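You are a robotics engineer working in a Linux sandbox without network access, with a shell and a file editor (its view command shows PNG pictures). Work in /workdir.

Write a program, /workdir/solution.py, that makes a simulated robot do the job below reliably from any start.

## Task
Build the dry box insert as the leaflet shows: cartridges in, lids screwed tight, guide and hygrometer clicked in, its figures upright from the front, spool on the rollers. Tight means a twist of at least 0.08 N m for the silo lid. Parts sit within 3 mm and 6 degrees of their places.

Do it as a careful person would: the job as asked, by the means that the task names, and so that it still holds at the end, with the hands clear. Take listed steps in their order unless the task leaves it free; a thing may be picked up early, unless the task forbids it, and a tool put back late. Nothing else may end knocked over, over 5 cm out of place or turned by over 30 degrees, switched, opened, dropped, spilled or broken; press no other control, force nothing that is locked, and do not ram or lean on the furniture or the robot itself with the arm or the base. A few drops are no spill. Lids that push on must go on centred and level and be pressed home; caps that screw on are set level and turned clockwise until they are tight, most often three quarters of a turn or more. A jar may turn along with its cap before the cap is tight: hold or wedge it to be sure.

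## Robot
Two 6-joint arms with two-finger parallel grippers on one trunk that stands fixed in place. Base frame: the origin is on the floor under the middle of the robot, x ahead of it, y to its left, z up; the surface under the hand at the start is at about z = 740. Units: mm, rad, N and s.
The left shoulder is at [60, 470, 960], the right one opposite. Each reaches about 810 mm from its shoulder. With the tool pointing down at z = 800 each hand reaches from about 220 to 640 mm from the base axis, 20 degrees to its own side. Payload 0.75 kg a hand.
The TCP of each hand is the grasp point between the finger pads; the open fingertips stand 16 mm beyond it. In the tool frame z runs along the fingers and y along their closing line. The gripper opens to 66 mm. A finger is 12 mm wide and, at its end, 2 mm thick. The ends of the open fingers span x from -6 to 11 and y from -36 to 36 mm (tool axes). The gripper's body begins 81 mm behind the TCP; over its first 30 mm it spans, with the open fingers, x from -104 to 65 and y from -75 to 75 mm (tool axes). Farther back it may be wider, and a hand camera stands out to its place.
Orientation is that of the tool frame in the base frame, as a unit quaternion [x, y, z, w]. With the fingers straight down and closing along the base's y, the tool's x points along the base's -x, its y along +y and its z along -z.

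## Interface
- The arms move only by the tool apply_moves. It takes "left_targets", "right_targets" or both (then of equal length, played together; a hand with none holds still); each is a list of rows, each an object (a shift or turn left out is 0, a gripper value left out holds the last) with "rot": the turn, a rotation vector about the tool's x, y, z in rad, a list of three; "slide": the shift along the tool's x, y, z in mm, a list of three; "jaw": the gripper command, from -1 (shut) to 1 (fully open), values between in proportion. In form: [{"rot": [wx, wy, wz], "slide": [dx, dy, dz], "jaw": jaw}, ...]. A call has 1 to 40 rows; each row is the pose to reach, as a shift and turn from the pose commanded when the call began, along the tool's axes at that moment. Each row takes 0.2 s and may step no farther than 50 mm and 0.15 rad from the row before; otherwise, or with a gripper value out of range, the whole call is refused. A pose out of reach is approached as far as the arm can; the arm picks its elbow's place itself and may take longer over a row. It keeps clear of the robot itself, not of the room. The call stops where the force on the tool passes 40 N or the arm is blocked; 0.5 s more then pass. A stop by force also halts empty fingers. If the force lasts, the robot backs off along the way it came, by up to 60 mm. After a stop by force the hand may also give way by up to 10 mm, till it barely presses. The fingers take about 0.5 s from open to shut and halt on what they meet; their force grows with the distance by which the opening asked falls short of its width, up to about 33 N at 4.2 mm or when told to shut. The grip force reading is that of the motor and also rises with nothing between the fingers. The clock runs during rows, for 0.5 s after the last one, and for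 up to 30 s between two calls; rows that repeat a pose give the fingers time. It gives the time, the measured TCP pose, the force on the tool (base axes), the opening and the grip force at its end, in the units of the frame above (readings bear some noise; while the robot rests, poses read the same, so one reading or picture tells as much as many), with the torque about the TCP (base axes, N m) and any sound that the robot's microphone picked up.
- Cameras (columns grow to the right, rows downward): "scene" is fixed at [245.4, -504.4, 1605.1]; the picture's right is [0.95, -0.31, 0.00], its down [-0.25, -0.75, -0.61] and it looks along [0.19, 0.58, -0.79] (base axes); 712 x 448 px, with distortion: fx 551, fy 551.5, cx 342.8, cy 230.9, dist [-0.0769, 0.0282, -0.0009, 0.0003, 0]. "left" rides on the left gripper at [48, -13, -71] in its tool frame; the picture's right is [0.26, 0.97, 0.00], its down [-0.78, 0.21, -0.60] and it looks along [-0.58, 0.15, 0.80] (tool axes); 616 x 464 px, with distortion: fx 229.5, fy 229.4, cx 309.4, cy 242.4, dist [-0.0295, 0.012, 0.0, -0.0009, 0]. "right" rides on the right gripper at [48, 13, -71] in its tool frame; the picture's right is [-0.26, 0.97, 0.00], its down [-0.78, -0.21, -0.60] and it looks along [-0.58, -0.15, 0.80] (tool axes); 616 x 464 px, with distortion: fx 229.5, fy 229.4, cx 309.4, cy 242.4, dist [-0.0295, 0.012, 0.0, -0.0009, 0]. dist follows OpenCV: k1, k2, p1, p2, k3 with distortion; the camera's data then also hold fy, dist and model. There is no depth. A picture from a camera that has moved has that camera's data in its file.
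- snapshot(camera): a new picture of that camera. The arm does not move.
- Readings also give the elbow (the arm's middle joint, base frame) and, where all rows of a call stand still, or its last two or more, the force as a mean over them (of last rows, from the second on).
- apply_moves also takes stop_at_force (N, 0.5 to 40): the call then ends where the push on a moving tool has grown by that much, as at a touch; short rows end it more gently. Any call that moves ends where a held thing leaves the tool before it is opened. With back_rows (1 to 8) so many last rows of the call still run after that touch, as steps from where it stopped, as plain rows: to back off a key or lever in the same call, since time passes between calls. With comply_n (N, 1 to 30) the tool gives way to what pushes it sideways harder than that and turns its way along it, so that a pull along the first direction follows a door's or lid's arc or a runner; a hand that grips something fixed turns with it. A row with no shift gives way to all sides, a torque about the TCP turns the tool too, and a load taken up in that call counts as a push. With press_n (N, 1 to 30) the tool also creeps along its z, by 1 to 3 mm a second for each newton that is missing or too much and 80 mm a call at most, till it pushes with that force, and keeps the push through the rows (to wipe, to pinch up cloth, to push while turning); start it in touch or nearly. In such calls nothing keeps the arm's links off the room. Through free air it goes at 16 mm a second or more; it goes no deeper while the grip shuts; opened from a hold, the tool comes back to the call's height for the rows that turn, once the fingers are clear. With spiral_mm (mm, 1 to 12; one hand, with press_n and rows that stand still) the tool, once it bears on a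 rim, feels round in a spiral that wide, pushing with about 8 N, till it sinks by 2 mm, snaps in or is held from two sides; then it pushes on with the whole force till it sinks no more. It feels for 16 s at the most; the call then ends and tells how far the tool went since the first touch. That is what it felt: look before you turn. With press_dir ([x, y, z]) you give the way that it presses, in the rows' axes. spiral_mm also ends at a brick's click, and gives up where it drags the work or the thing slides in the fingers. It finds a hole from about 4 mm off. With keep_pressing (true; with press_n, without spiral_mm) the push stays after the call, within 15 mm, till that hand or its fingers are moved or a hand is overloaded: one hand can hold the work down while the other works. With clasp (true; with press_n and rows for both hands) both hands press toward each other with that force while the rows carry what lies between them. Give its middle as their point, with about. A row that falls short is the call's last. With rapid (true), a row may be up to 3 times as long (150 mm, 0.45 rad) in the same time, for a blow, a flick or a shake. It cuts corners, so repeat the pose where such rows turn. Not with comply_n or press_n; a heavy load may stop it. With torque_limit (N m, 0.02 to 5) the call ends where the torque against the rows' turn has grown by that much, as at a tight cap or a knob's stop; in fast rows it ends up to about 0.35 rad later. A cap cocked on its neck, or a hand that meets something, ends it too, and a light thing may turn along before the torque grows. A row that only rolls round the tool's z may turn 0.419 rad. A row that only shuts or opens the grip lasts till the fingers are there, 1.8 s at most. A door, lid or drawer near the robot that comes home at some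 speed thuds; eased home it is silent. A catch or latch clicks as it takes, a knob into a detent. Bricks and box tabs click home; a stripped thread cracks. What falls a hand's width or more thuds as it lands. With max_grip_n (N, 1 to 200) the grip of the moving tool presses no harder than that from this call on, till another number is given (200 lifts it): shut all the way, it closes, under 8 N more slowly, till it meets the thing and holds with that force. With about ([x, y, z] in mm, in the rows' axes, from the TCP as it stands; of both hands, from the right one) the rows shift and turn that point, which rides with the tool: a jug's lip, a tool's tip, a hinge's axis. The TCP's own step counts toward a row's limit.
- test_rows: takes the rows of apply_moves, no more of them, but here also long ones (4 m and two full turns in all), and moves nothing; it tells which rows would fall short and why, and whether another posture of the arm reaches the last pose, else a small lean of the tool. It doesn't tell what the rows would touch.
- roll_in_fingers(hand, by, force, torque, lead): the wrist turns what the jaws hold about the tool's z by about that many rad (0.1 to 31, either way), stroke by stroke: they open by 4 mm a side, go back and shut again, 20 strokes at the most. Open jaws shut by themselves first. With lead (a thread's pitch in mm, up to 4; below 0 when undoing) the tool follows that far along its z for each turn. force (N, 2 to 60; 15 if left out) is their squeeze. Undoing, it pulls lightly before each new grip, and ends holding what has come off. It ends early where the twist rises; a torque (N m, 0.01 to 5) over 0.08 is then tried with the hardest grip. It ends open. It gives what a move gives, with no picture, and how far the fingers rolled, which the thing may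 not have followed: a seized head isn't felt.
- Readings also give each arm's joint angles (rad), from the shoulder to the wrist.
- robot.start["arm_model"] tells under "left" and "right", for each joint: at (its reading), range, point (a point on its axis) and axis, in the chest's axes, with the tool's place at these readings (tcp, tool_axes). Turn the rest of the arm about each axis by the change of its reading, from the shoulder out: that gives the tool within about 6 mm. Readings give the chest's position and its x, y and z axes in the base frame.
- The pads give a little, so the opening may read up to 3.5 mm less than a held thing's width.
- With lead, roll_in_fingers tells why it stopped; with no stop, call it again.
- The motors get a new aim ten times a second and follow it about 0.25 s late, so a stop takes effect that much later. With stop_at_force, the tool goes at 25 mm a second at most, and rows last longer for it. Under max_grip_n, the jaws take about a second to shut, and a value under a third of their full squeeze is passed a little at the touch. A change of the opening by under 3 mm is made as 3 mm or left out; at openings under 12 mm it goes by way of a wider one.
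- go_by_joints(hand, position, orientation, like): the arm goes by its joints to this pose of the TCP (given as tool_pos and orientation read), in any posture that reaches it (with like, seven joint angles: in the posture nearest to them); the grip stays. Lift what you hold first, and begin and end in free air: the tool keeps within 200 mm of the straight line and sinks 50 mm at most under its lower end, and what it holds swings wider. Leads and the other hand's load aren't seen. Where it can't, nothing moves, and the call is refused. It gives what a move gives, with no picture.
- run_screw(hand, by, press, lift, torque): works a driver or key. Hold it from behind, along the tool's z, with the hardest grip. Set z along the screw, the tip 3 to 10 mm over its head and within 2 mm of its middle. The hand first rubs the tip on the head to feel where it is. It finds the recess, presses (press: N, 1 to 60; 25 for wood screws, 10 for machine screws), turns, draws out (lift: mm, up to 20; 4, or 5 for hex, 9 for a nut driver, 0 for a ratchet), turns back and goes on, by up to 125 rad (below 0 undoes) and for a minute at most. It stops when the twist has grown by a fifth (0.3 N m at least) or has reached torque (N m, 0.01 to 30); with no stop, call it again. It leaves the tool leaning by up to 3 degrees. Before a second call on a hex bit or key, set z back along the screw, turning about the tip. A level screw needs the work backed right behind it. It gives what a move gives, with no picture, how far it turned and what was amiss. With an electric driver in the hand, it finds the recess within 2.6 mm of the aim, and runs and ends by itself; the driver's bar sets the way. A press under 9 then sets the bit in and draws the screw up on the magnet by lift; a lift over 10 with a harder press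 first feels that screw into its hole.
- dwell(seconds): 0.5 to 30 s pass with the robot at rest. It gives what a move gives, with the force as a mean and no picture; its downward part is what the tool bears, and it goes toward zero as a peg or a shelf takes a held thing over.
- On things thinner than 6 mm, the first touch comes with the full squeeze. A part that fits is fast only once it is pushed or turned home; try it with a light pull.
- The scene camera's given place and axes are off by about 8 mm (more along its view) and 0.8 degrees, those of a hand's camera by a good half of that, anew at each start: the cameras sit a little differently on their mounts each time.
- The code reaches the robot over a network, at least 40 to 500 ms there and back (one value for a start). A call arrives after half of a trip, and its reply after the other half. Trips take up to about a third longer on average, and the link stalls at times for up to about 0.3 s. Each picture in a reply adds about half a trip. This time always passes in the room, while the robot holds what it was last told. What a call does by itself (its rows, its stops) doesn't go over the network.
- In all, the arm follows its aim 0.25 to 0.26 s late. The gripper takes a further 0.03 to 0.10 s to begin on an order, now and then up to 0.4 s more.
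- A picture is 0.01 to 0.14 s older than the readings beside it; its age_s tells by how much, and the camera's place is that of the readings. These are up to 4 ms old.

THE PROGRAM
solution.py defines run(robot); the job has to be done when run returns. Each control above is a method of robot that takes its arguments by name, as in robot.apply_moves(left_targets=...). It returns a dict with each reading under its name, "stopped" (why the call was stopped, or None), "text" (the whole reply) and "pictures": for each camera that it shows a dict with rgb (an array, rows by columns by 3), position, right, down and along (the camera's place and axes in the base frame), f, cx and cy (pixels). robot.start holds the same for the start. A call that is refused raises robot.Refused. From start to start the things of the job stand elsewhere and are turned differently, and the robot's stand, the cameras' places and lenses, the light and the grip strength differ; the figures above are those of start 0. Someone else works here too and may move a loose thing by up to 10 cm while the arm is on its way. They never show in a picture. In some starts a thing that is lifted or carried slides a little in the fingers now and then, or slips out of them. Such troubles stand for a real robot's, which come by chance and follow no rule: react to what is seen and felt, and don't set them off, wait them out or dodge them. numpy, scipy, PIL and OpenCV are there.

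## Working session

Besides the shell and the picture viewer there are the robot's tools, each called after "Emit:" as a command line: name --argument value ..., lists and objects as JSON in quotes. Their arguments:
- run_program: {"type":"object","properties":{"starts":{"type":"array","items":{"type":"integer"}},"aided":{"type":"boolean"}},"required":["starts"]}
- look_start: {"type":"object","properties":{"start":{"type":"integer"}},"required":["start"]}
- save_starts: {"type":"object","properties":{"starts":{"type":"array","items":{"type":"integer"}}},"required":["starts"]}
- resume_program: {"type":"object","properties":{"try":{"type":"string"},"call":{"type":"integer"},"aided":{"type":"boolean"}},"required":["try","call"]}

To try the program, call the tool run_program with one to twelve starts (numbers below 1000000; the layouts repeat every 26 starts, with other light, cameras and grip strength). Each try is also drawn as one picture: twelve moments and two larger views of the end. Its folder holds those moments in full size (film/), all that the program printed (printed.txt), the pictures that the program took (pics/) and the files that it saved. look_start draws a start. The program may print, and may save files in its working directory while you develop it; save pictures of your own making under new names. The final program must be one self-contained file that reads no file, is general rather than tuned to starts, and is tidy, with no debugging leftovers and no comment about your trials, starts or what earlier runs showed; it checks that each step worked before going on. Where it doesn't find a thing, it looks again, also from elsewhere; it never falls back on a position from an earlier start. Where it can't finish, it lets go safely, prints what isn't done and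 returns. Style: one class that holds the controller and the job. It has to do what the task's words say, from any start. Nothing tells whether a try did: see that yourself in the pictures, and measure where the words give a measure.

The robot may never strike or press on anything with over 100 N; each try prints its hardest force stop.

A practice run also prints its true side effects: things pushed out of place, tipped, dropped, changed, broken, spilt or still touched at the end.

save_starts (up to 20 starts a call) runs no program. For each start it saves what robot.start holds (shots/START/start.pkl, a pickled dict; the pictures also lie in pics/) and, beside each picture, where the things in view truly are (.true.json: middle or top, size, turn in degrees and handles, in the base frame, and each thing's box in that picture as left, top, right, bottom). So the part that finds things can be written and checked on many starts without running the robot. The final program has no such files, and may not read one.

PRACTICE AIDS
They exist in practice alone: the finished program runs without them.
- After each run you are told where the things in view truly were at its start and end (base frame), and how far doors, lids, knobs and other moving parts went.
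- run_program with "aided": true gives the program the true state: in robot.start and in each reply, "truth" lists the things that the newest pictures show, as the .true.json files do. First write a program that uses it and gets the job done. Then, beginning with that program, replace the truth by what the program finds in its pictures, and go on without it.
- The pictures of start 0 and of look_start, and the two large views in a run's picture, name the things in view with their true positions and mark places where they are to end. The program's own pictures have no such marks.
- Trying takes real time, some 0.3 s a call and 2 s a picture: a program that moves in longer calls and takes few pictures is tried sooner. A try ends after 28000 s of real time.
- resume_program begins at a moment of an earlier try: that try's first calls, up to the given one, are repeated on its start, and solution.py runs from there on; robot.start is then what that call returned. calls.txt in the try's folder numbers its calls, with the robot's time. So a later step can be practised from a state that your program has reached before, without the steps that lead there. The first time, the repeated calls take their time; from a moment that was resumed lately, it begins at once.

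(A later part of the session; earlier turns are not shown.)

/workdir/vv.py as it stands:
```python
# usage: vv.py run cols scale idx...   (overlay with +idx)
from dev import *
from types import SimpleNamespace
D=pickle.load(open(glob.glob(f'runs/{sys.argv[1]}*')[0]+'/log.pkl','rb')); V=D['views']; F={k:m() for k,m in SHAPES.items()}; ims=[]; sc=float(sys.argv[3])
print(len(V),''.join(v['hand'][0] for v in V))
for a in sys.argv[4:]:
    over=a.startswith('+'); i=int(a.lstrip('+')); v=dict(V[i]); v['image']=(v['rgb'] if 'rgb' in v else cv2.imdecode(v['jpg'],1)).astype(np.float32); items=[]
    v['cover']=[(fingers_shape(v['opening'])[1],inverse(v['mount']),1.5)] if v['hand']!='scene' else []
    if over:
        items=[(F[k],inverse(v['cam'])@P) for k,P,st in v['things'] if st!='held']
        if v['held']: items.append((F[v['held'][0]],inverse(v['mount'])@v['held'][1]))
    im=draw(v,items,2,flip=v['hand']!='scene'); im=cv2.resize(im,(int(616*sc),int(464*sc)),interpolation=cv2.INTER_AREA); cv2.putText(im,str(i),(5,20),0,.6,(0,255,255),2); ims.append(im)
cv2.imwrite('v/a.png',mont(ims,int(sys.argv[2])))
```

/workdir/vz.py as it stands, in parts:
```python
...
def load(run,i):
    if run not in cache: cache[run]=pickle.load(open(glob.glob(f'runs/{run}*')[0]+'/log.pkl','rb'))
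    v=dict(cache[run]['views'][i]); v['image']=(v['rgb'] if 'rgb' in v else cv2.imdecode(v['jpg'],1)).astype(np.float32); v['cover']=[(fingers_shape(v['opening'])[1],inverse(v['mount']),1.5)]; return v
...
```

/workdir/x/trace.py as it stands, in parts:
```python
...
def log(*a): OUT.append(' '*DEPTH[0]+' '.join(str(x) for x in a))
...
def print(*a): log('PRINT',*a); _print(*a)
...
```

Emit:
run_program --starts '[111,112,113,115,116,117]' --aided true

```text
start 111: the program ran to its end; ended at 1239 s after 680 calls; force stops 0; side effects: db chassis is still touched; picture: runs/032_start111/film.png
truly, at the start (base frame, mm): insert chassis middle [366.0, 13.0, 762.0], turned -30.0 degrees; spool roller middle [428.0, 308.0, 760.0], turned -2.0 degrees; spool roller middle [426.0, 253.0, 760.0], turned -2.0 degrees; desiccant cartridge middle [417.0, -193.0, 767.0], turned -106.0 degrees; desiccant cartridge middle [489.0, -229.0, 767.0], turned -76.0 degrees; sample spool middle [641.0, 314.0, 815.0], turned -98.0 degrees; silo lid middle [563.0, -184.0, 754.0], turned -64.0 degrees; silo lid middle [662.0, -282.0, 754.0], turned 139.0 degrees; hygrometer middle [623.0, -102.0, 750.0], turned 34.0 degrees; filament guide middle [429.0, 360.0, 785.0], turned -92.0 degrees; roller rest middle [427.0, 302.0, 750.0], turned -92.0 degrees
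truly, at the end (base frame, mm): insert chassis middle [267.0, 65.0, 819.0], turned -39.0 degrees; sample spool middle [641.0, 314.0, 815.0], turned -98.0 degrees; silo lid middle [233.0, 134.0, 863.0], turned 79.0 degrees; silo lid middle [380.0, 16.0, 803.0], turned 146.0 degrees; filament guide middle [197.0, 162.0, 873.0], turned -39.0 degrees; roller rest middle [383.0, 180.0, 750.0], turned -55.0 degrees
Setback: the roller has slipped out of the fingers.
Setback: the cartridge has slipped out of the fingers.
Setback: the lid has slipped out of the fingers.
Setback: the hygrometer has slipped out of the fingers.
Setback: the guide has slipped out of the fingers.
Setback: no guide is to be had.
Setback: no guide is to be had.
Setback: no guide is to be had.
Setback: no guide is to be had.
Setback: no guide is to be had.
Not done: guide, spool.

start 112: the program ran to its end; ended at 818 s after 368 calls; force stops 0; side effects: none; picture: runs/032_start112/film.png
truly, at the start (base frame, mm): insert chassis middle [535.0, -41.0, 762.0], turned 16.0 degrees; spool roller middle [376.0, 238.0, 760.0], turned -21.0 degrees; spool roller middle [357.0, 186.0, 760.0], turned -21.0 degrees; desiccant cartridge middle [462.0, -261.0, 767.0], turned -121.0 degrees; desiccant cartridge middle [402.0, -230.0, 767.0], turned -109.0 degrees; sample spool middle [605.0, 293.0, 815.0], turned -94.0 degrees; silo lid middle [581.0, -199.0, 754.0], turned -102.0 degrees; silo lid middle [593.0, -291.0, 754.0], turned -93.0 degrees; hygrometer middle [666.0, -243.0, 750.0], turned -63.0 degrees; filament guide middle [395.0, 287.0, 785.0], turned -111.0 degrees; roller rest middle [374.0, 232.0, 750.0], turned -111.0 degrees; spool chock middle [605.0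, 293.0, 752.0], turned -94.0 degrees
truly, at the end (base frame, mm): insert chassis middle [343.0, -25.0, 762.0], turned -36.0 degrees; spool roller middle [341.0, 10.0, 762.0], turned -126.0 degrees; spool roller middle [406.0, -38.0, 762.0], turned -126.0 degrees; sample spool middle [374.0, -13.0, 832.0], turned 144.0 degrees; silo lid middle [453.0, -72.0, 790.0], turned 165.0 degrees; silo lid middle [294.0, 45.0, 790.0], turned 5.0 degrees; hygrometer middle [333.0, -69.0, 755.0], turned -36.0 degrees; filament guide middle [256.0, 73.0, 786.0], turned -36.0 degrees; roller rest middle [374.0, 234.0, 750.0], turned -110.0 degrees; spool chock middle [604.0, 292.0, 752.0], turned -94.0 degrees
Setback: the roller has slipped out of the fingers.
Setback: the lid has slipped out of the fingers.
Setback: the hygrometer has slipped out of the fingers.
The insert is built.

start 113: the program ran to its end; ended at 955 s after 496 calls; force stops 0; side effects: none; picture: runs/032_start113/film.png
truly, at the start (base frame, mm): insert chassis middle [370.0, 14.0, 762.0], turned -99.0 degrees; spool roller middle [470.0, 306.0, 760.0], turned 23.0 degrees; spool roller middle [492.0, 256.0, 760.0], turned 23.0 degrees; desiccant cartridge middle [522.0, -136.0, 767.0], turned -76.0 degrees; desiccant cartridge middle [477.0, -259.0, 767.0], turned -92.0 degrees; sample spool middle [617.0, 222.0, 815.0], turned -92.0 degrees; silo lid middle [601.0, -210.0, 754.0], turned 10.0 degrees; silo lid middle [680.0, -198.0, 754.0], turned 177.0 degrees; hygrometer middle [672.0, -120.0, 750.0], turned -72.0 degrees; filament guide middle [450.0, 354.0, 785.0], turned -67.0 degrees; roller rest middle [473.0, 301.0, 750.0], turned -67.0 degrees
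truly, at the end (base frame, mm): insert chassis middle [341.0, -45.0, 762.0], turned -33.0 degrees; spool roller middle [337.0, -10.0, 762.0], turned 57.0 degrees; spool roller middle [404.0, -54.0, 762.0], turned 56.0 degrees; sample spool middle [617.0, 222.0, 815.0], turned -92.0 degrees; silo lid middle [454.0, -86.0, 790.0], turned 166.0 degrees; hygrometer middle [334.0, -89.0, 755.0], turned -33.0 degrees
Setback: the roller has slipped out of the fingers.
Setback: the cartridge has slipped out of the fingers.
Setback: the lid has slipped out of the fingers.
Setback: the hygrometer has slipped out of the fingers.
Setback: the guide has slipped out of the fingers.
Setback: no guide is to be had.
Setback: no guide is to be had.
Setback: no guide is to be had.
Setback: no guide is to be had.
Setback: no guide is to be had.
Not done: guide, spool.

start 115: the program ran to its end; ended at 805 s after 390 calls; force stops 0; side effects: none; picture: runs/032_start115/film.png
truly, at the start (base frame, mm): insert chassis middle [536.0, 27.0, 762.0], turned -167.0 degrees; spool roller middle [420.0, 265.0, 760.0], turned 13.0 degrees; spool roller middle [432.0, 211.0, 760.0], turned 13.0 degrees; desiccant cartridge middle [477.0, -111.0, 767.0], turned -58.0 degrees; desiccant cartridge middle [372.0, -140.0, 767.0], turned -81.0 degrees; sample spool middle [616.0, 279.0, 815.0], turned -101.0 degrees; silo lid middle [472.0, -202.0, 754.0], turned -95.0 degrees; silo lid middle [528.0, -298.0, 754.0], turned -59.0 degrees; hygrometer middle [698.0, -214.0, 750.0], turned 47.0 degrees; filament guide middle [409.0, 316.0, 785.0], turned -77.0 degrees; roller rest middle [421.0, 259.0, 750.0], turned -77.0 degrees
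truly, at the end (base frame, mm): insert chassis middle [332.0, -31.0, 762.0], turned -41.0 degrees; spool roller middle [333.0, 4.0, 762.0], turned -131.0 degrees; sample spool middle [364.0, -22.0, 832.0], turned 139.0 degrees; silo lid middle [289.0, 42.0, 790.0], turned 49.0 degrees; hygrometer middle [320.0, -74.0, 755.0], turned -41.0 degrees; filament guide middle [253.0, 73.0, 786.0], turned -41.0 degrees; roller rest middle [419.0, 262.0, 750.0], turned -77.0 degrees
Setback: the roller has slipped out of the fingers.
Setback: the lid has slipped out of the fingers.
Setback: the hygrometer has slipped out of the fingers.
The insert is built.

start 116: the program ran to its end; ended at 742 s after 390 calls; force stops 0; side effects: none; picture: runs/032_start116/film.png
truly, at the start (base frame, mm): insert chassis middle [536.0, -56.0, 762.0], turned 176.0 degrees; spool roller middle [400.0, 168.0, 760.0], turned 24.0 degrees; spool roller middle [422.0, 118.0, 760.0], turned 24.0 degrees; desiccant cartridge middle [565.0, -177.0, 767.0], turned -63.0 degrees; desiccant cartridge middle [444.0, -298.0, 767.0], turned 63.0 degrees; sample spool middle [612.0, 237.0, 815.0], turned -53.0 degrees; silo lid middle [539.0, -264.0, 754.0], turned 78.0 degrees; silo lid middle [625.0, -383.0, 754.0], turned -116.0 degrees; hygrometer middle [635.0, -195.0, 750.0], turned -91.0 degrees; filament guide middle [378.0, 215.0, 785.0], turned -66.0 degrees; roller rest middle [402.0, 162.0, 750.0], turned -66.0 degrees; spool chock middle [612.0, 237.0, 752.0], turned -53.0 degrees
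truly, at the end (base frame, mm): insert chassis middle [336.0, -44.0, 762.0], turned -34.0 degrees; spool roller middle [333.0, -9.0, 762.0], turned -124.0 degrees; spool roller middle [400.0, -54.0, 762.0], turned -124.0 degrees; sample spool middle [367.0, -31.0, 832.0], turned 146.0 degrees; silo lid middle [284.0, 24.0, 790.0], turned 173.0 degrees; silo lid middle [449.0, -87.0, 790.0], turned 164.0 degrees; hygrometer middle [329.0, -88.0, 755.0], turned -34.0 degrees; filament guide middle [245.0, 50.0, 786.0], turned -34.0 degrees; roller rest middle [401.0, 165.0, 750.0], turned -65.0 degrees
Setback: the roller has slipped out of the fingers.
Setback: the lid has slipped out of the fingers.
Setback: the hygrometer has slipped out of the fingers.
The insert is built.

start 117: the program ran to its end; ended at 766 s after 418 calls; force stops 0; side effects: none; picture: runs/032_start117/film.png
truly, at the start (base frame, mm): insert chassis middle [417.0, 109.0, 762.0], turned -166.0 degrees; spool roller middle [460.0, 346.0, 760.0], turned -36.0 degrees; spool roller middle [428.0, 301.0, 760.0], turned -36.0 degrees; desiccant cartridge middle [464.0, -23.0, 767.0], turned 1.0 degrees; desiccant cartridge middle [466.0, -223.0, 767.0], turned -89.0 degrees; sample spool middle [601.0, 322.0, 815.0], turned -91.0 degrees; silo lid middle [634.0, -144.0, 754.0], turned -93.0 degrees; silo lid middle [530.0, -199.0, 754.0], turned -49.0 degrees; hygrometer middle [560.0, -87.0, 750.0], turned -63.0 degrees; filament guide middle [490.0, 389.0, 785.0], turned -126.0 degrees; roller rest middle [456.0, 341.0, 750.0], turned -126.0 degrees; spool chock middle [601.0, 322.0, 752.0], turned -91.0 degrees
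truly, at the end (base frame, mm): insert chassis middle [357.0, -54.0, 762.0], turned -30.0 degrees; spool roller middle [353.0, -20.0, 762.0], turned -121.0 degrees; spool roller middle [422.0, -61.0, 762.0], turned -120.0 degrees; sample spool middle [387.0, -41.0, 832.0], turned 149.0 degrees; silo lid middle [473.0, -90.0, 790.0], turned -105.0 degrees; silo lid middle [302.0, 10.0, 790.0], turned 105.0 degrees; filament guide middle [261.0, 33.0, 786.0], turned 150.0 degrees; roller rest middle [455.0, 341.0, 750.0], turned -126.0 degrees; spool chock middle [600.0, 322.0, 752.0], turned -91.0 degrees
Setback: the roller has slipped out of the fingers.
Setback: the cartridge has slipped out of the fingers.
Setback: the lid has slipped out of the fingers.
Setback: the hygrometer has slipped out of the fingers.
The insert is built.
```

```bash
cd /workdir && grep -h "injected" runs/032_*/trace.txt; sed -n '/Slip injected . guide/,$p' runs/032_start111/trace.txt | cut -c1-190 | head -70
```

```text
  PRINT Slip injected 0 roller [426. 254. 782.]
  PRINT Slip injected 0 cartridge [ 490. -232.  763.]
  PRINT Slip injected 0 lid [ 563. -184.  765.]
  PRINT Slip injected 0 hygrometer [ 622. -106.  761.]
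  PRINT Slip injected 0 guide [427. 363. 767.]
  PRINT Slip injected 1 roller [388.  67. 801.]
  PRINT Slip injected 1 lid [ 455. -135.  833.]
  PRINT Slip injected 1 hygrometer [ 495. -152.  820.]
  PRINT Slip injected 0 roller [489. 252. 781.]
  PRINT Slip injected 0 cartridge [ 473. -263.  760.]
  PRINT Slip injected 0 lid [ 597. -213.  762.]
  PRINT Slip injected 0 hygrometer [ 665. -125.  760.]
  PRINT Slip injected 0 guide [452. 354. 765.]
  PRINT Slip injected 1 roller [399.  87. 800.]
  PRINT Slip injected 1 lid [ 409. -128.  833.]
  PRINT Slip injected 1 hygrometer [ 464. -127.  818.]
  PRINT Slip injected 1 roller [417.  37. 800.]
  PRINT Slip injected 1 lid [ 421. -112.  833.]
  PRINT Slip injected 1 hygrometer [ 469. -125.  818.]
  PRINT Slip injected 0 roller [427. 300. 782.]
  PRINT Slip injected 0 cartridge [ 469. -223.  763.]
  PRINT Slip injected 0 lid [ 532. -200.  764.]
  PRINT Slip injected 0 hygrometer [564. -88. 764.]
  PRINT Slip injected 0 guide [491. 389. 767.]
  PRINT Slip injected 0 spool [602. 322. 836.]
  PRINT Slip injected 0 guide [427. 363. 767.]
 pick  -> True  open 18.7 pitch 10
 HOVER left [-146.    0.    5.]  #339 t609
  see_load v93 -> True 0.60/61 [-2.8 -0.8 70.6] tilt 2.4
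  see_chassis v93 -> True 0.61/102 [ 0.   0.4 -0.1]
  see_load v94 -> True 0.64/66 [-1.8 -0.5 68.9] tilt 3.5
  see_chassis v94 -> True 0.57/87 [ 0.1  0.1 -0. ]
 SAID heard: snap
 FAR left [ 0.4 -3.8 14.7] at [255.  55. 819.]
 lower left [-146.    0.    5.] 5 -> False  [ 1.1 -5.2 19.6] F[-6. 12. 21.]
 SAID the left tool went since the first touch: [-3.2, 3.5, -0.8]
 press left 8 -> None  [-149.   -3.   24.] F[-0.  1. 10.]
 FAR left [14.   0.6 -0.3] at [255.  55. 846.]
 lower left [-146.    0.    5.] 32 -> True  [14.6 -0.3 31.7] F[ 1. -5. -6.]
 HOVER left [-146.    0.    5.]  #346 t635
  see_load v95 -> True 0.52/56 [ 2.8 -0.6 69.8] tilt 0.6
  see_chassis v95 -> False 0.25/48 [0. 0. 0.]
  SEEK_CHASSIS left  #349 t637
   SAID heard: thud | stopped in row 11 (left hand): the held thing left the tool; the commanded pose is now the measured one
PRINT Setback: the guide has slipped out of the fingers.
RECOVER   #350 t641
 LOSE left guide@[299.  67. 981.]  #352 t643
  survey v96 -> None 0.11/42 spool@[641. 306. 815.]
  survey v97 -> None 0.15/52 spool@[641. 306. 815.]
  survey v98 -> None 0.88/237 spool@[644. 314. 815.]
  survey v99 -> None 0.87/274 spool@[644. 315. 815.]
  survey v100 -> None 0.00/0 spool@[644. 315. 815.]
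  survey v101 -> None 0.14/50 spool@[644. 315. 815.]
  survey v102 -> None 0.15/49 spool@[644. 315. 815.]
  survey v103 -> None 0.89/268 spool@[644. 313. 815.]
  survey v104 -> None 0.89/299 spool@[643. 313. 815.]
  survey v105 -> None 0.23/55 spool@[643. 313. 815.]
  survey v106 -> None 0.88/306 spool@[644. 312. 815.]
  survey v107 -> None 0.19/62 spool@[644. 312. 815.]
  survey v108 -> None 0.31/55 spool@[644. 312. 815.]
  survey v109 -> None 0.19/33 spool@[644. 312. 815.]
  survey v110 -> None 0.00/0 spool@[644. 312. 815.]
  survey v111 -> None 0.21/68 spool@[644. 312. 815.]
  survey v112 -> None 0.00/0 spool@[644. 312. 815.]
  survey v113 -> None 0.32/77 spool@[644. 312. 815.]
  survey v114 -> None 0.21/79 spool@[644. 312. 815.]
  survey v115 -> None 0.04/15 spool@[644. 312. 815.]
  survey v116 -> None 0.00/0 spool@[644. 312. 815.]
  survey v117 -> None 0.21/79 spool@[644. 312. 815.]
  survey v118 -> None 0.00/0 spool@[644. 312. 815.]
  survey v119 -> None 0.27/98 spool@[644. 312. 815.]
  survey v120 -> None 0.23/88 spool@[644. 312. 815.]
 lose  -> False  
BUILD guide [-146.    0.    5.]  #406 t739
 survey v121 -> None 0.13/49 spool@[644. 312. 815.]
 survey v122 -> None 0.91/240 spool@[644. 314. 815.]
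 survey v123 -> None 0.87/275 spool@[644. 315. 815.]
 survey v124 -> None 0.01/1 spool@[644. 315. 815.]
 survey v125 -> None 0.13/46 spool@[644. 315. 815.]
 survey v126 -> None 0.21/77 spool@[644. 315. 815.]
 survey v127 -> None 0.89/268 spool@[644. 313. 815.]
 survey v128 -> None 0.90/300 spool@[642. 313. 815.]
 survey v129 -> None 0.24/62 spool@[642. 313. 815.]
 survey v130 -> None 0.89/308 spool@[644. 312. 815.]
 survey v131 -> None 0.38/50 spool@[644. 312. 815.]
 survey v132 -> None 0.21/61 spool@[644. 312. 815.]
 survey v133 -> None 0.25/40 spool@[644. 312. 815.]
 survey v134 -> None 0.00/0 spool@[644. 312. 815.]
 survey v135 -> None 0.18/53 spool@[644. 312. 815.]
 survey v136 -> None 0.00/0 spool@[644. 312. 815.]
 survey v137 -> None 0.32/77 spool@[644. 312. 815.]
 survey v138 -> None 0.23/86 spool@[644. 312. 815.]
 survey v139 -> None 0.05/13 spool@[644. 312. 815.]
 survey v140 -> None 0.00/0 spool@[644. 312. 815.]
 survey v141 -> None 0.19/68 spool@[644. 312. 815.]
```

View /workdir/runs/032_start111/film.png

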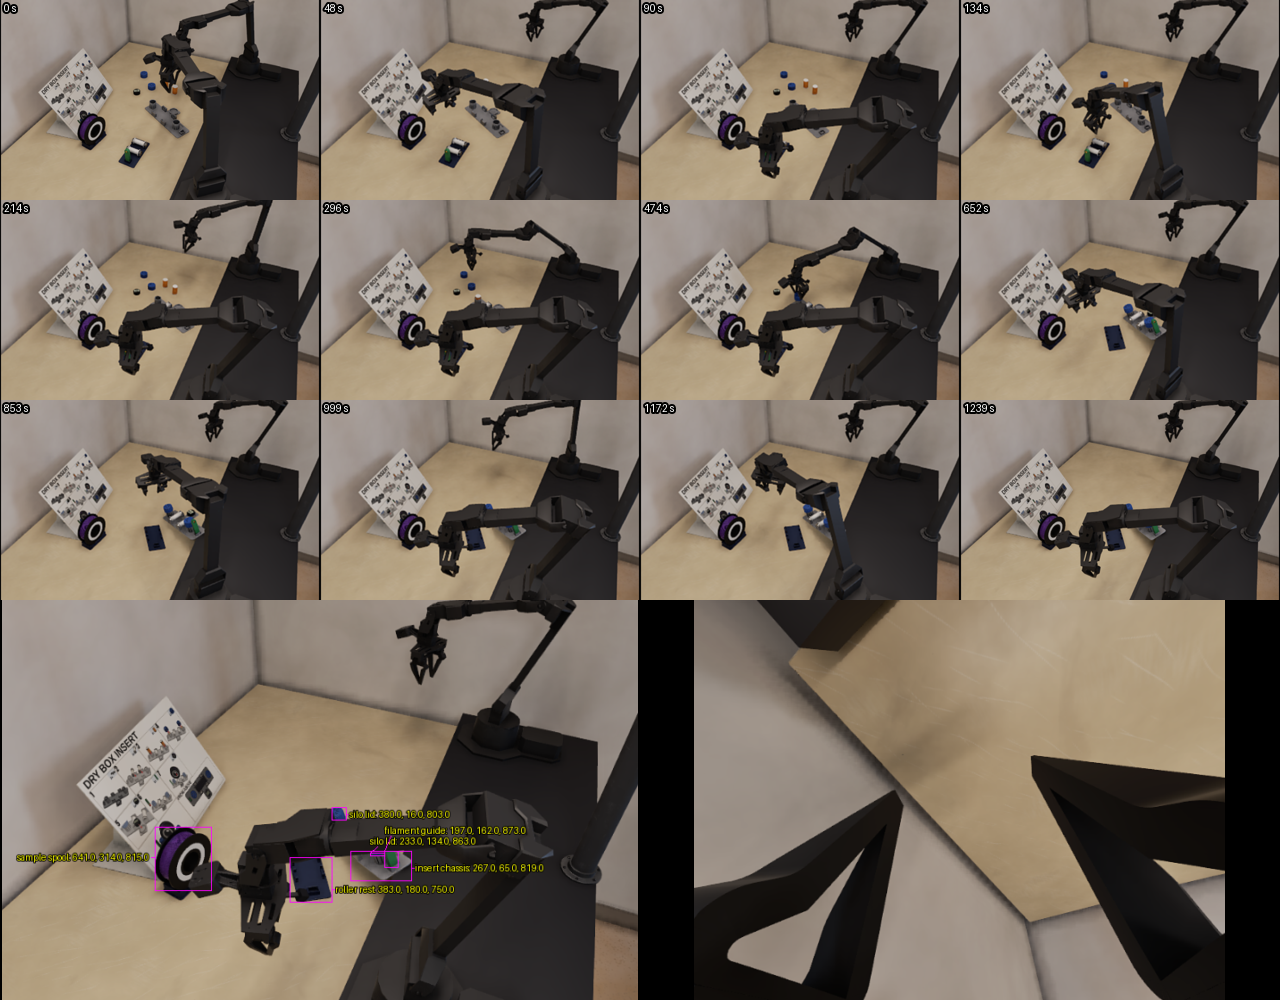

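```bash
cd /workdir && python3 vv.py 032_start111 3 0.9 92 +93 +94; python3 - <<'E'
import pickle,os
os.chdir('/workdir')
from types import SimpleNamespace
D=pickle.load(open('runs/032_start111/log.pkl','rb'))
for i in(92,93,94):
    v=D['views'][i]; print(i,[(t['name'],t['centre'],t['tilt']) for t in v['truth'] if 'guide' in t['name']], v['held'] and ((v['cam']@__import__('numpy').linalg.inv(v['mount'])@v['held'][1])@[0,0,41,1]).round(1))
E
sed -n '/Slip injected . guide/,$p' runs/032_start113/trace.txt | cut -c1-190 | head -12; sed -n '/Slip injected . guide/,$p' runs/032_start117/trace.txt | cut -c1-190 | head -40
```

```text
241 llllllllllrrrrrrrrrrlllllllllllllllllllrrrrrrrrrrrrrrrrrrrrrrrrrrrrrrrrrrrrrrrrrrrrrrrrrrrlllllllllllllllllllrrrrrrrrrrrrllllllllllllrrrrrrrrrrrrllllllllllllrrrrrrrrrrrrllllllllllllrrrrrrrrrrrrllllllllllllrrrrrrrrrrrrllllllllllllrrrrrrrrrrrr
92 [('filament guide', [429.0, 361.0, 785.0], 0)] None
93 [('filament guide', [251.0, 58.0, 809.0], 2)] [252.3  56.  833.2   1. ]
94 [('filament guide', [250.0, 59.0, 788.0], 4)] [250.   56.8 805.7   1. ]
  PRINT Slip injected 0 guide [452. 354. 765.]
 pick  -> True  open 18.4 pitch 10
 HOVER left [-146.    0.    5.]  #374 t728
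  see_load v99 -> False 0.13/10 [-8.2 -0.  63.7] tilt 10.1
  see_chassis v99 -> True 0.62/117 [-0.1  0.  -0.1]
  see_load v100 -> False 0.06/4 [-8.2 -0.  63.7] tilt 10.1
  see_chassis v100 -> True 0.54/83 [-0.1 -0.   0. ]
 SAID stopped in row 1 (left hand): the held thing left the tool; the commanded pose is now the measured one
PRINT Setback: the guide has slipped out of the fingers.
RECOVER   #379 t736
 FAR left [ 1.6 -2.4  9.8] at [249.  46. 900.]
 LOSE left guide@[246.  47. 763.]  #381 t740
  PRINT Slip injected 0 guide [491. 389. 767.]
 pick  -> True  open 20.2 pitch 10
 HOVER left [-146.    0.    5.]  #345 t632
  see_load v94 -> True 0.89/107 [-8.1 -0.7 73.4] tilt 10.8
  see_chassis v94 -> True 0.59/120 [-0.1  0.4 -0. ]
  see_load v95 -> True 0.89/106 [-8.3 -0.6 73.6] tilt 10.6
  see_chassis v95 -> True 0.60/103 [-0.1  0.1  0. ]
 lower left [-146.    0.    5.] 5 -> False  [ 1.2 -2.1 11. ] F[ 1. -2. 14.]
 SAID the left tool went since the first touch: [0.5, -1.2, -1.1]
 press left 8 -> None  [-144.   -1.   15.] F[-1. -0. 10.]
 lower left [-146.    0.    5.] 32 -> True  [ 5.  -4.8 33.6] F[ 4. -8. -2.]
 HOVER left [-146.    0.    5.]  #352 t661
  see_load v96 -> True 0.64/72 [-6.1  0.  74.5] tilt 8.1
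  see_chassis v96 -> True 0.68/131 [ 0.1  0.  -0.1]
  see_load v97 -> True 0.87/73 [-5.6  0.2 73.1] tilt 8.3
  see_chassis v97 -> True 0.59/94 [ 0. -0.  0.]
 lower left [-146.    0.    5.] 5 -> False  [-0.1 -0.5 10.5] F[ 2. -2. 16.]
 SAID the left tool went since the first touch: [-1.7, 3.5, -8.5] | stopped in row 6 (left hand): it sank and bears again, or is held from two sides; the commanded pose is now 
 press left 8 -> None  [-148.    0.    7.] F[ 0. -0. 10.]
 SAID heard: snap
 press left 14 -> None  [-146.   -0.    6.] F[-3.  6. 14.]
 click left -> None  True F[-3.  6. 14.]
 SITS left guide@[264.  68. 746.] [-146.    0.    5.] 3  #362 t678
  see_chassis v98 -> True 0.63/154 [-2.5  0.4  0.1]
  see v98 guide@[263.  70. 746.] 3 0.10 (3 0.04) -> True 0.75/49 [-147.   -0.    5.]
 sits  -> True   TRUE[-145.7   -1.2    5. ] y-180 t0
BUILD spool [ 0.  0. 92.]  #363 t678
 STAND_CHASSIS   #363 t678
  DRAG right [ 40. -34.  30.] 32 ..  #363 t678
   see_chassis v99 -> True 0.83/292 [0.1 0.1 0. ]
   see_chassis v100 -> True 0.74/186 [0.1 0.1 0. ]
   see_chassis v101 -> True 0.79/279 [1.5 0.6 0.3]
  drag  -> None  [388.9 -41.7 -30.4]
 PICK left spool@[605. 322. 815.] [601. 319. 861.]  #376 t699
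  see v102 spool@[605. 322. 815.] -> True 0.81/147 
  see v103 spool@[604. 322. 817.] -> True 0.83/116 
  see v104 spool@[603. 322. 818.] 2.00 0.03 -> True 0.79/86 
  PRINT Slip injected 0 spool [602. 322. 836.]
 pick  -> True  open 41.2 pitch 90
 LAY_SPOOL left [ 0.  0. 92.]  #394 t724
```

View /workdir/v/a.png

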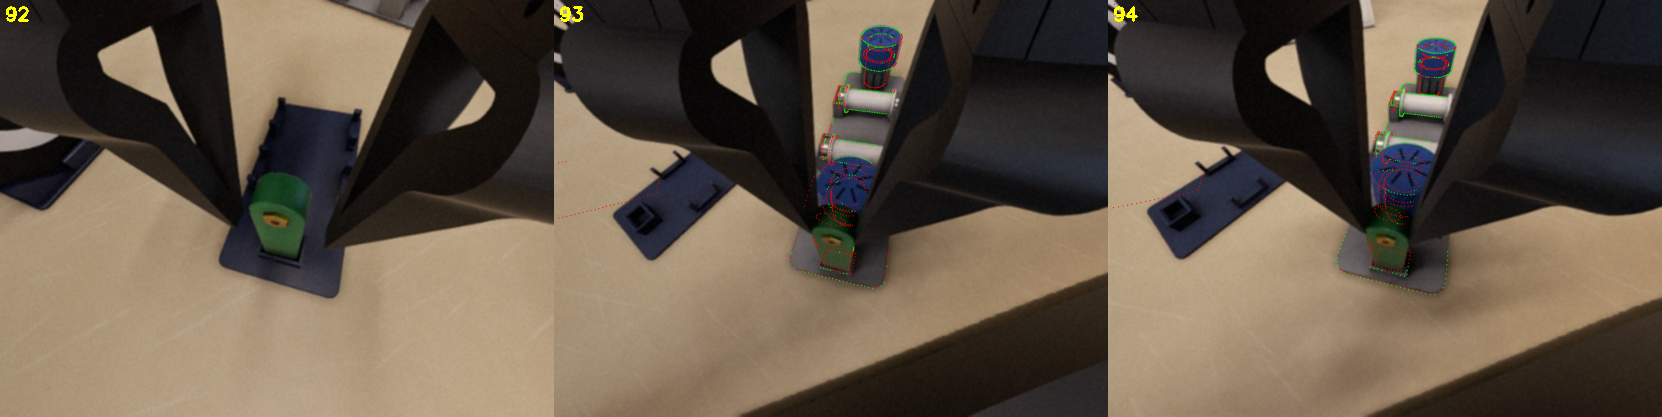

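```bash
cd /workdir && ls && wc -l src/* && cat src/q_fit.py
```

```text
an_col.py
an_e.py
an_edge.py
an_err.py
an_err2.py
an_fric.py
an_g.py
an_k.py
an_lay.py
an_m.py
an_s.py
an_top.py
build.py
chassis.pkl
dev.py
ed.py
err.pkl
kin.py
m_chassis.py
m_finger.py
m_parts.py
m_parts2.py
pics
runs
shots
solution.py
solution_clean_a.py
src
src_ctx3
src_ctx5a
src_ctx6a
src_ctx7a
src_ctx8a
start0
t_b.py
t_bias.py
t_ch.py
t_data.py
t_e.py
t_f2.py
t_f3.py
t_ff.py
t_find.py
t_g.py
t_g2.py
t_h.py
t_hv.py
t_hy.py
t_ik.py
t_lay.py
t_lean.py
t_lid.py
t_lint.py
t_m.py
t_moved.py
t_plan.py
t_rest.py
t_rest2.py
t_s.py
t_scr.sh
t_slide.py
t_slide2.py
t_slide3.py
t_sp.py
t_station.py
t_sw.py
t_syn.py
t_tw.py
t_view.py
tools_mont.py
ts.py
v
v_close.py
vc.py
vis0.py
vv.py
vz.py
x
xlib.py
   97 src/a_geom.py
  108 src/b_shape.py
  143 src/c_fit.py
  146 src/d_parts.py
   85 src/e_arm.py
   68 src/f_plan.py
   97 src/g_kinds.py
   77 src/h_paint.py
  224 src/m_control.py
  161 src/n_find.py
   62 src/n_handle.py
  111 src/o_stand.py
  160 src/p_pick.py
  212 src/q_fit.py
   85 src/r_job.py
 1836 total

    # ------------------------------------------------------------ putting the parts in

    def height(self, hand, seat):
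        """How high the held thing is over its seat."""
        return (self.tool(hand) @ self.arms[hand].held - self.chassis() @ seat)[2, 3]

    def lower(self, hand, seat, height, **options):
        """Takes the held thing to a height over its seat. Tells whether it got there."""
        arm = self.arms[hand]
        goal = pose(height * EZ) @ self.chassis() @ seat
        self.move(hand, self.over(hand, arm.load.kind, arm.held, goal), speed=0.5, free=False, **options)
        return self.height(hand, seat) < height + 4.5

    def landing(self, hand, seat):
        arm = self.arms[hand]
        tool = self.choose_landing(hand, arm.load, arm.held, [self.chassis() @ seat])[1]
        if tool is None:
            raise RuntimeError(f"the {arm.load.kind} can't reach its seat as it is held")
        return tool

    def hover(self, hand, seat):
        """Brings the held thing just over the mouth of its seat, by sight."""
        arm = self.arms[hand]
        mouth = KINDS[arm.load.kind].mouth
        for _ in range(4):
            self.travel(hand, pose((mouth + 35) * EZ) @ self.landing(hand, seat))
            for height in (mouth + 8, None):
                if not self.check_chassis(hand):
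                    break
                goal = self.over(hand, arm.load.kind, arm.held, self.chassis() @ seat)
                if np.linalg.norm(gap(goal, self.tool(hand))[3:]) > 0.15 or beside(goal, self.tool(hand)) > 20:
                    break
                if height is None:
                    return
                self.move(hand, pose(height * EZ) @ goal, speed=0.5)
        raise RuntimeError(f"the {arm.load.kind} can't be brought over its seat")

    def press(self, hand, force, **options):
        down = -self.tool(hand)[2, :3]
        self.send(hand, [self.arms[hand].aim] * 6, press_n=force, press_dir=down.tolist(), **options)

    def insert(self, hand, seat):
        """Puts the held thing into its seat and lets go of it."""
        kind = self.arms[hand].load.kind
        spec = KINDS[kind]
        for _ in range(3):
            self.hover(hand, seat)
            if self.lower(hand, seat, spec.mouth - 7):
                self.lower(hand, seat, spec.unfast, push=3.0)
            if self.height(hand, seat) > spec.unfast + (1.7 if kind == "lid" else 4.5):
                self.press(hand, 8, spiral_mm=4)
            if self.height(hand, seat) < spec.unfast + 4.5:
                if kind == "guide":
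                    self.click(hand)
                self.let_go(hand)
                return
            self.lower(hand, seat, spec.mouth + 20)
            self.put_chassis(self.chassis(), 5, 0.04)
        raise RuntimeError(f"the {kind} doesn't go into its seat")

    def see_spool(self, hand, spool, seat=None):
        """Fits the spool and the chassis in one picture; with a seat, the spool is taken to rest at its height."""
        view = self.look(hand)
        state, spool.state = spool.state, "loose"
        seen = self.find_chassis(view)
        if seat is not None:
            spool.place = align("spool", spool.place, self.chassis() @ seat)
        seen = seen and self.see(view, spool, play=(4 if seat is None else 0.2, 0.03))
        spool.state = state
        if not seen:
            raise RuntimeError("the spool and the chassis don't show together")

    def lay_spool(self, hand, seat):
        """Lays the spool on the middle of the rollers while the other hand's camera watches from the side."""
        arm, watcher = self.arms[hand], HANDS[hand == "left"]
        spool, aim, middle = arm.load, seat, carry(self.chassis(), (0, 0, 60))
        self.travel(hand, pose(30 * EZ) @ self.landing(hand, seat))
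        self.see_load(self.look(hand))
        turn = wrap(2 * (self.state[32] + 2.5 - heading(middle - self.arms[watcher].points[1]))) / 2
        tool = self.viewpoint(watcher, middle, 290, np.degrees(turn))
        if tool is not None:
            self.travel(watcher, tool)
        for tries_left in (2, 1, 0):
            for height in (12, 4, 0.5):
                spool.place = self.tool(hand) @ arm.held
                self.see_spool(watcher, spool)
                arm.held = inverse(self.tool(hand)) @ spool.place
                self.lower(hand, aim, height)
            if tries_left and self.height(hand, seat) > 2.8:
                continue
            grasp = self.tool(hand)
            self.let_go(hand)
            self.see_spool(watcher, spool, seat)
            aside = (inverse(self.chassis()) @ spool.place)[1, 3]
            if abs(aside) < 1.8 or not tries_left:
                return
            aim = pose(-np.sign(aside) * EY) @ seat
            for back in (40, 0):
                self.move(hand, grasp @ pose((0, 0, -back)), speed=0.5)
            if not self.grab(hand, spool):
                return

    def sits(self, hand, thing, seat, height):
        """Looks, from several sides if need be, whether a thing is in its seat and at most this high over it.
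        If it isn't, it is known as loose where it was last seen."""
        allowed = 0.1 if self.joined else 0.05 if thing.kind == "hygrometer" else 0.07
        self.put_chassis(self.chassis(), 6, 0.06)
        sighting = thing.place
        for turn in (None, 0, 50, -50, 20):
            middle = carry(self.chassis(), seat[:3, 3])
            view = self.look(hand) if turn is None else self.look_at(hand, middle, 260, turn, 30)
            thing.state, thing.seat = "seated", seat
            self.place_seated()
            if not self.find_chassis(view):
                self.seek_chassis(hand)
                continue
            goal = pose(height / 2 * EZ) @ self.chassis() @ seat
            thing.state, thing.place = "loose", goal
            if self.see(view, thing, 3, 0.1, (3, 0.04), share=0.66):
                sighting, off = thing.place, (thing.place - goal)[:3, 3]
                askew = np.linalg.norm(gap(align(thing.kind, sighting, goal), sighting)[3:])
                if np.hypot(*off[:2]) < 4 and off[2] < height / 2 + 4 and askew < allowed:
                    thing.state = "seated"
                    self.place_seated()
                    return True
        thing.state, thing.place = "loose", sighting
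        return False

    def take_back(self, hand, seat):
        """Lifts the step's part off the chassis where it lies askew, or looks for it if it is gone."""
        thing, self.part = self.part, None
        grasp = self.choose_grasp(hand, thing, self.chassis() @ seat)[1]
        if grasp is None:
            self.lose(hand, thing)
        elif self.pick(hand, thing, grasp):
            self.part = thing

    # ------------------------------------------------------------ making them fast

    def click(self, hand):
        """Presses harder and harder until something snaps in."""
        for force in (14, 18, 22, 26, 30):
            if not self.joined:
                self.press(hand, force)

    def tamp(self, hand, thing):
        """Pushes a seated thing home with the tips of the shut fingers."""
        top = carry(thing.place, (0, 0, self.forms[thing.kind]["edges"][:, 2].max() + 3))
        options = [(cost + self.effort(hand, tool) + abs(gap(self.tool(hand), tool)[5]), tool)
                   for tool, cost in grasps_from_above(top, ALL_ROUND, (0, 10, 20), pad=np.array([3.5, 0, 16]))]
        tool = min(options, key=lambda one: one[0])[1]
        self.travel(hand, pose(40 * EZ) @ tool)
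        self.grip(hand, 0)
        self.move(hand, tool, speed=0.5)
        self.click(hand)
        self.move(hand, pose(70 * EZ) @ self.tool(hand))
        self.grip(hand, 66)
        if not self.joined:
            raise RuntimeError(f"the {thing.kind} hasn't clicked in")

    def twist(self, hand):
        """The torque with which what the hand grips resists being turned clockwise."""
        arm = self.arms[hand]
        return -np.dot(self.reply[hand + "_wrist_torque"], forward(arm, arm.joints)[0][:3, 2])

    def wound_back(self, hand, point):
        """The tool pose that grips a lid at this point with a whole stroke of the wrist ahead."""
        yaw = heading(point - self.arms[hand].points[1])
        roll = self.joints(hand, pose(point, pointing(yaw)))[5]
        return pose(point, pointing(yaw + roll + STROKE / 2)) @ pose(-LID_PAD)

    def tighten(self, hand):
        """Turns on in small steps, pressing the chassis to the table. Tells whether the lid is tight."""
        start, twists = self.tool(hand), []
        for angle in np.arange(0, 0.4, 0.02):
            self.follow(hand, [start @ flat(0, 0, 0, angle)], push=14.0, free=False)
            twists.append(self.twist(hand))
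            if twists[-1] > 3 * TIGHT:
                break
            if len(twists) > 6 and np.mean(twists[-4:]) < 1.4 * TIGHT:
                return False
        return True

    def screw(self, hand, lid):
        """Turns a lid that lies on its silo clockwise, stroke by stroke, until it is tight.
        The hand bears down all the while, so that the table keeps the chassis from turning along."""
        arm, spec, turned, limit, stopped = self.arms[hand], KINDS["lid"], 0.0, 0.11, True
        for _ in range(8):
            if stopped:
                self.travel(hand, self.wound_back(hand, carry(lid.place, (0, 0, 70))))
                self.grip(hand, spec.wide)
                if not self.check_chassis(hand):
                    continue
            height = GRIP_HEIGHTS["lid"] + max(spec.unfast - LEAD * turned, 0)
            start = self.wound_back(hand, carry(lid.place, height * EZ))
            self.move(hand, start, speed=0.8, free=False)
            if abs(self.grip(hand, 0) - spec.width) > 5:
                break
            self.joined, first = True, arm.joints[5]
            self.follow(hand, [start] * 2, push=9.0, free=False)
            stroke = [start @ flat(0, 0, LEAD * angle, angle) for angle in np.arange(0.06, STROKE, 0.06)]
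            stopped = self.follow(hand, stroke, push=9.0, free=False, torque_limit=limit)
            tight = stopped and self.tighten(hand)
            turned += arm.joints[5] - first
            self.grip(hand, spec.width + 14)
            if stopped:
                self.move(hand, pose(70 * EZ) @ self.tool(hand), speed=0.7)
                limit = min(limit + 0.015, 0.15)
            if tight:
                return
        raise RuntimeError("the lid doesn't get tight")
```

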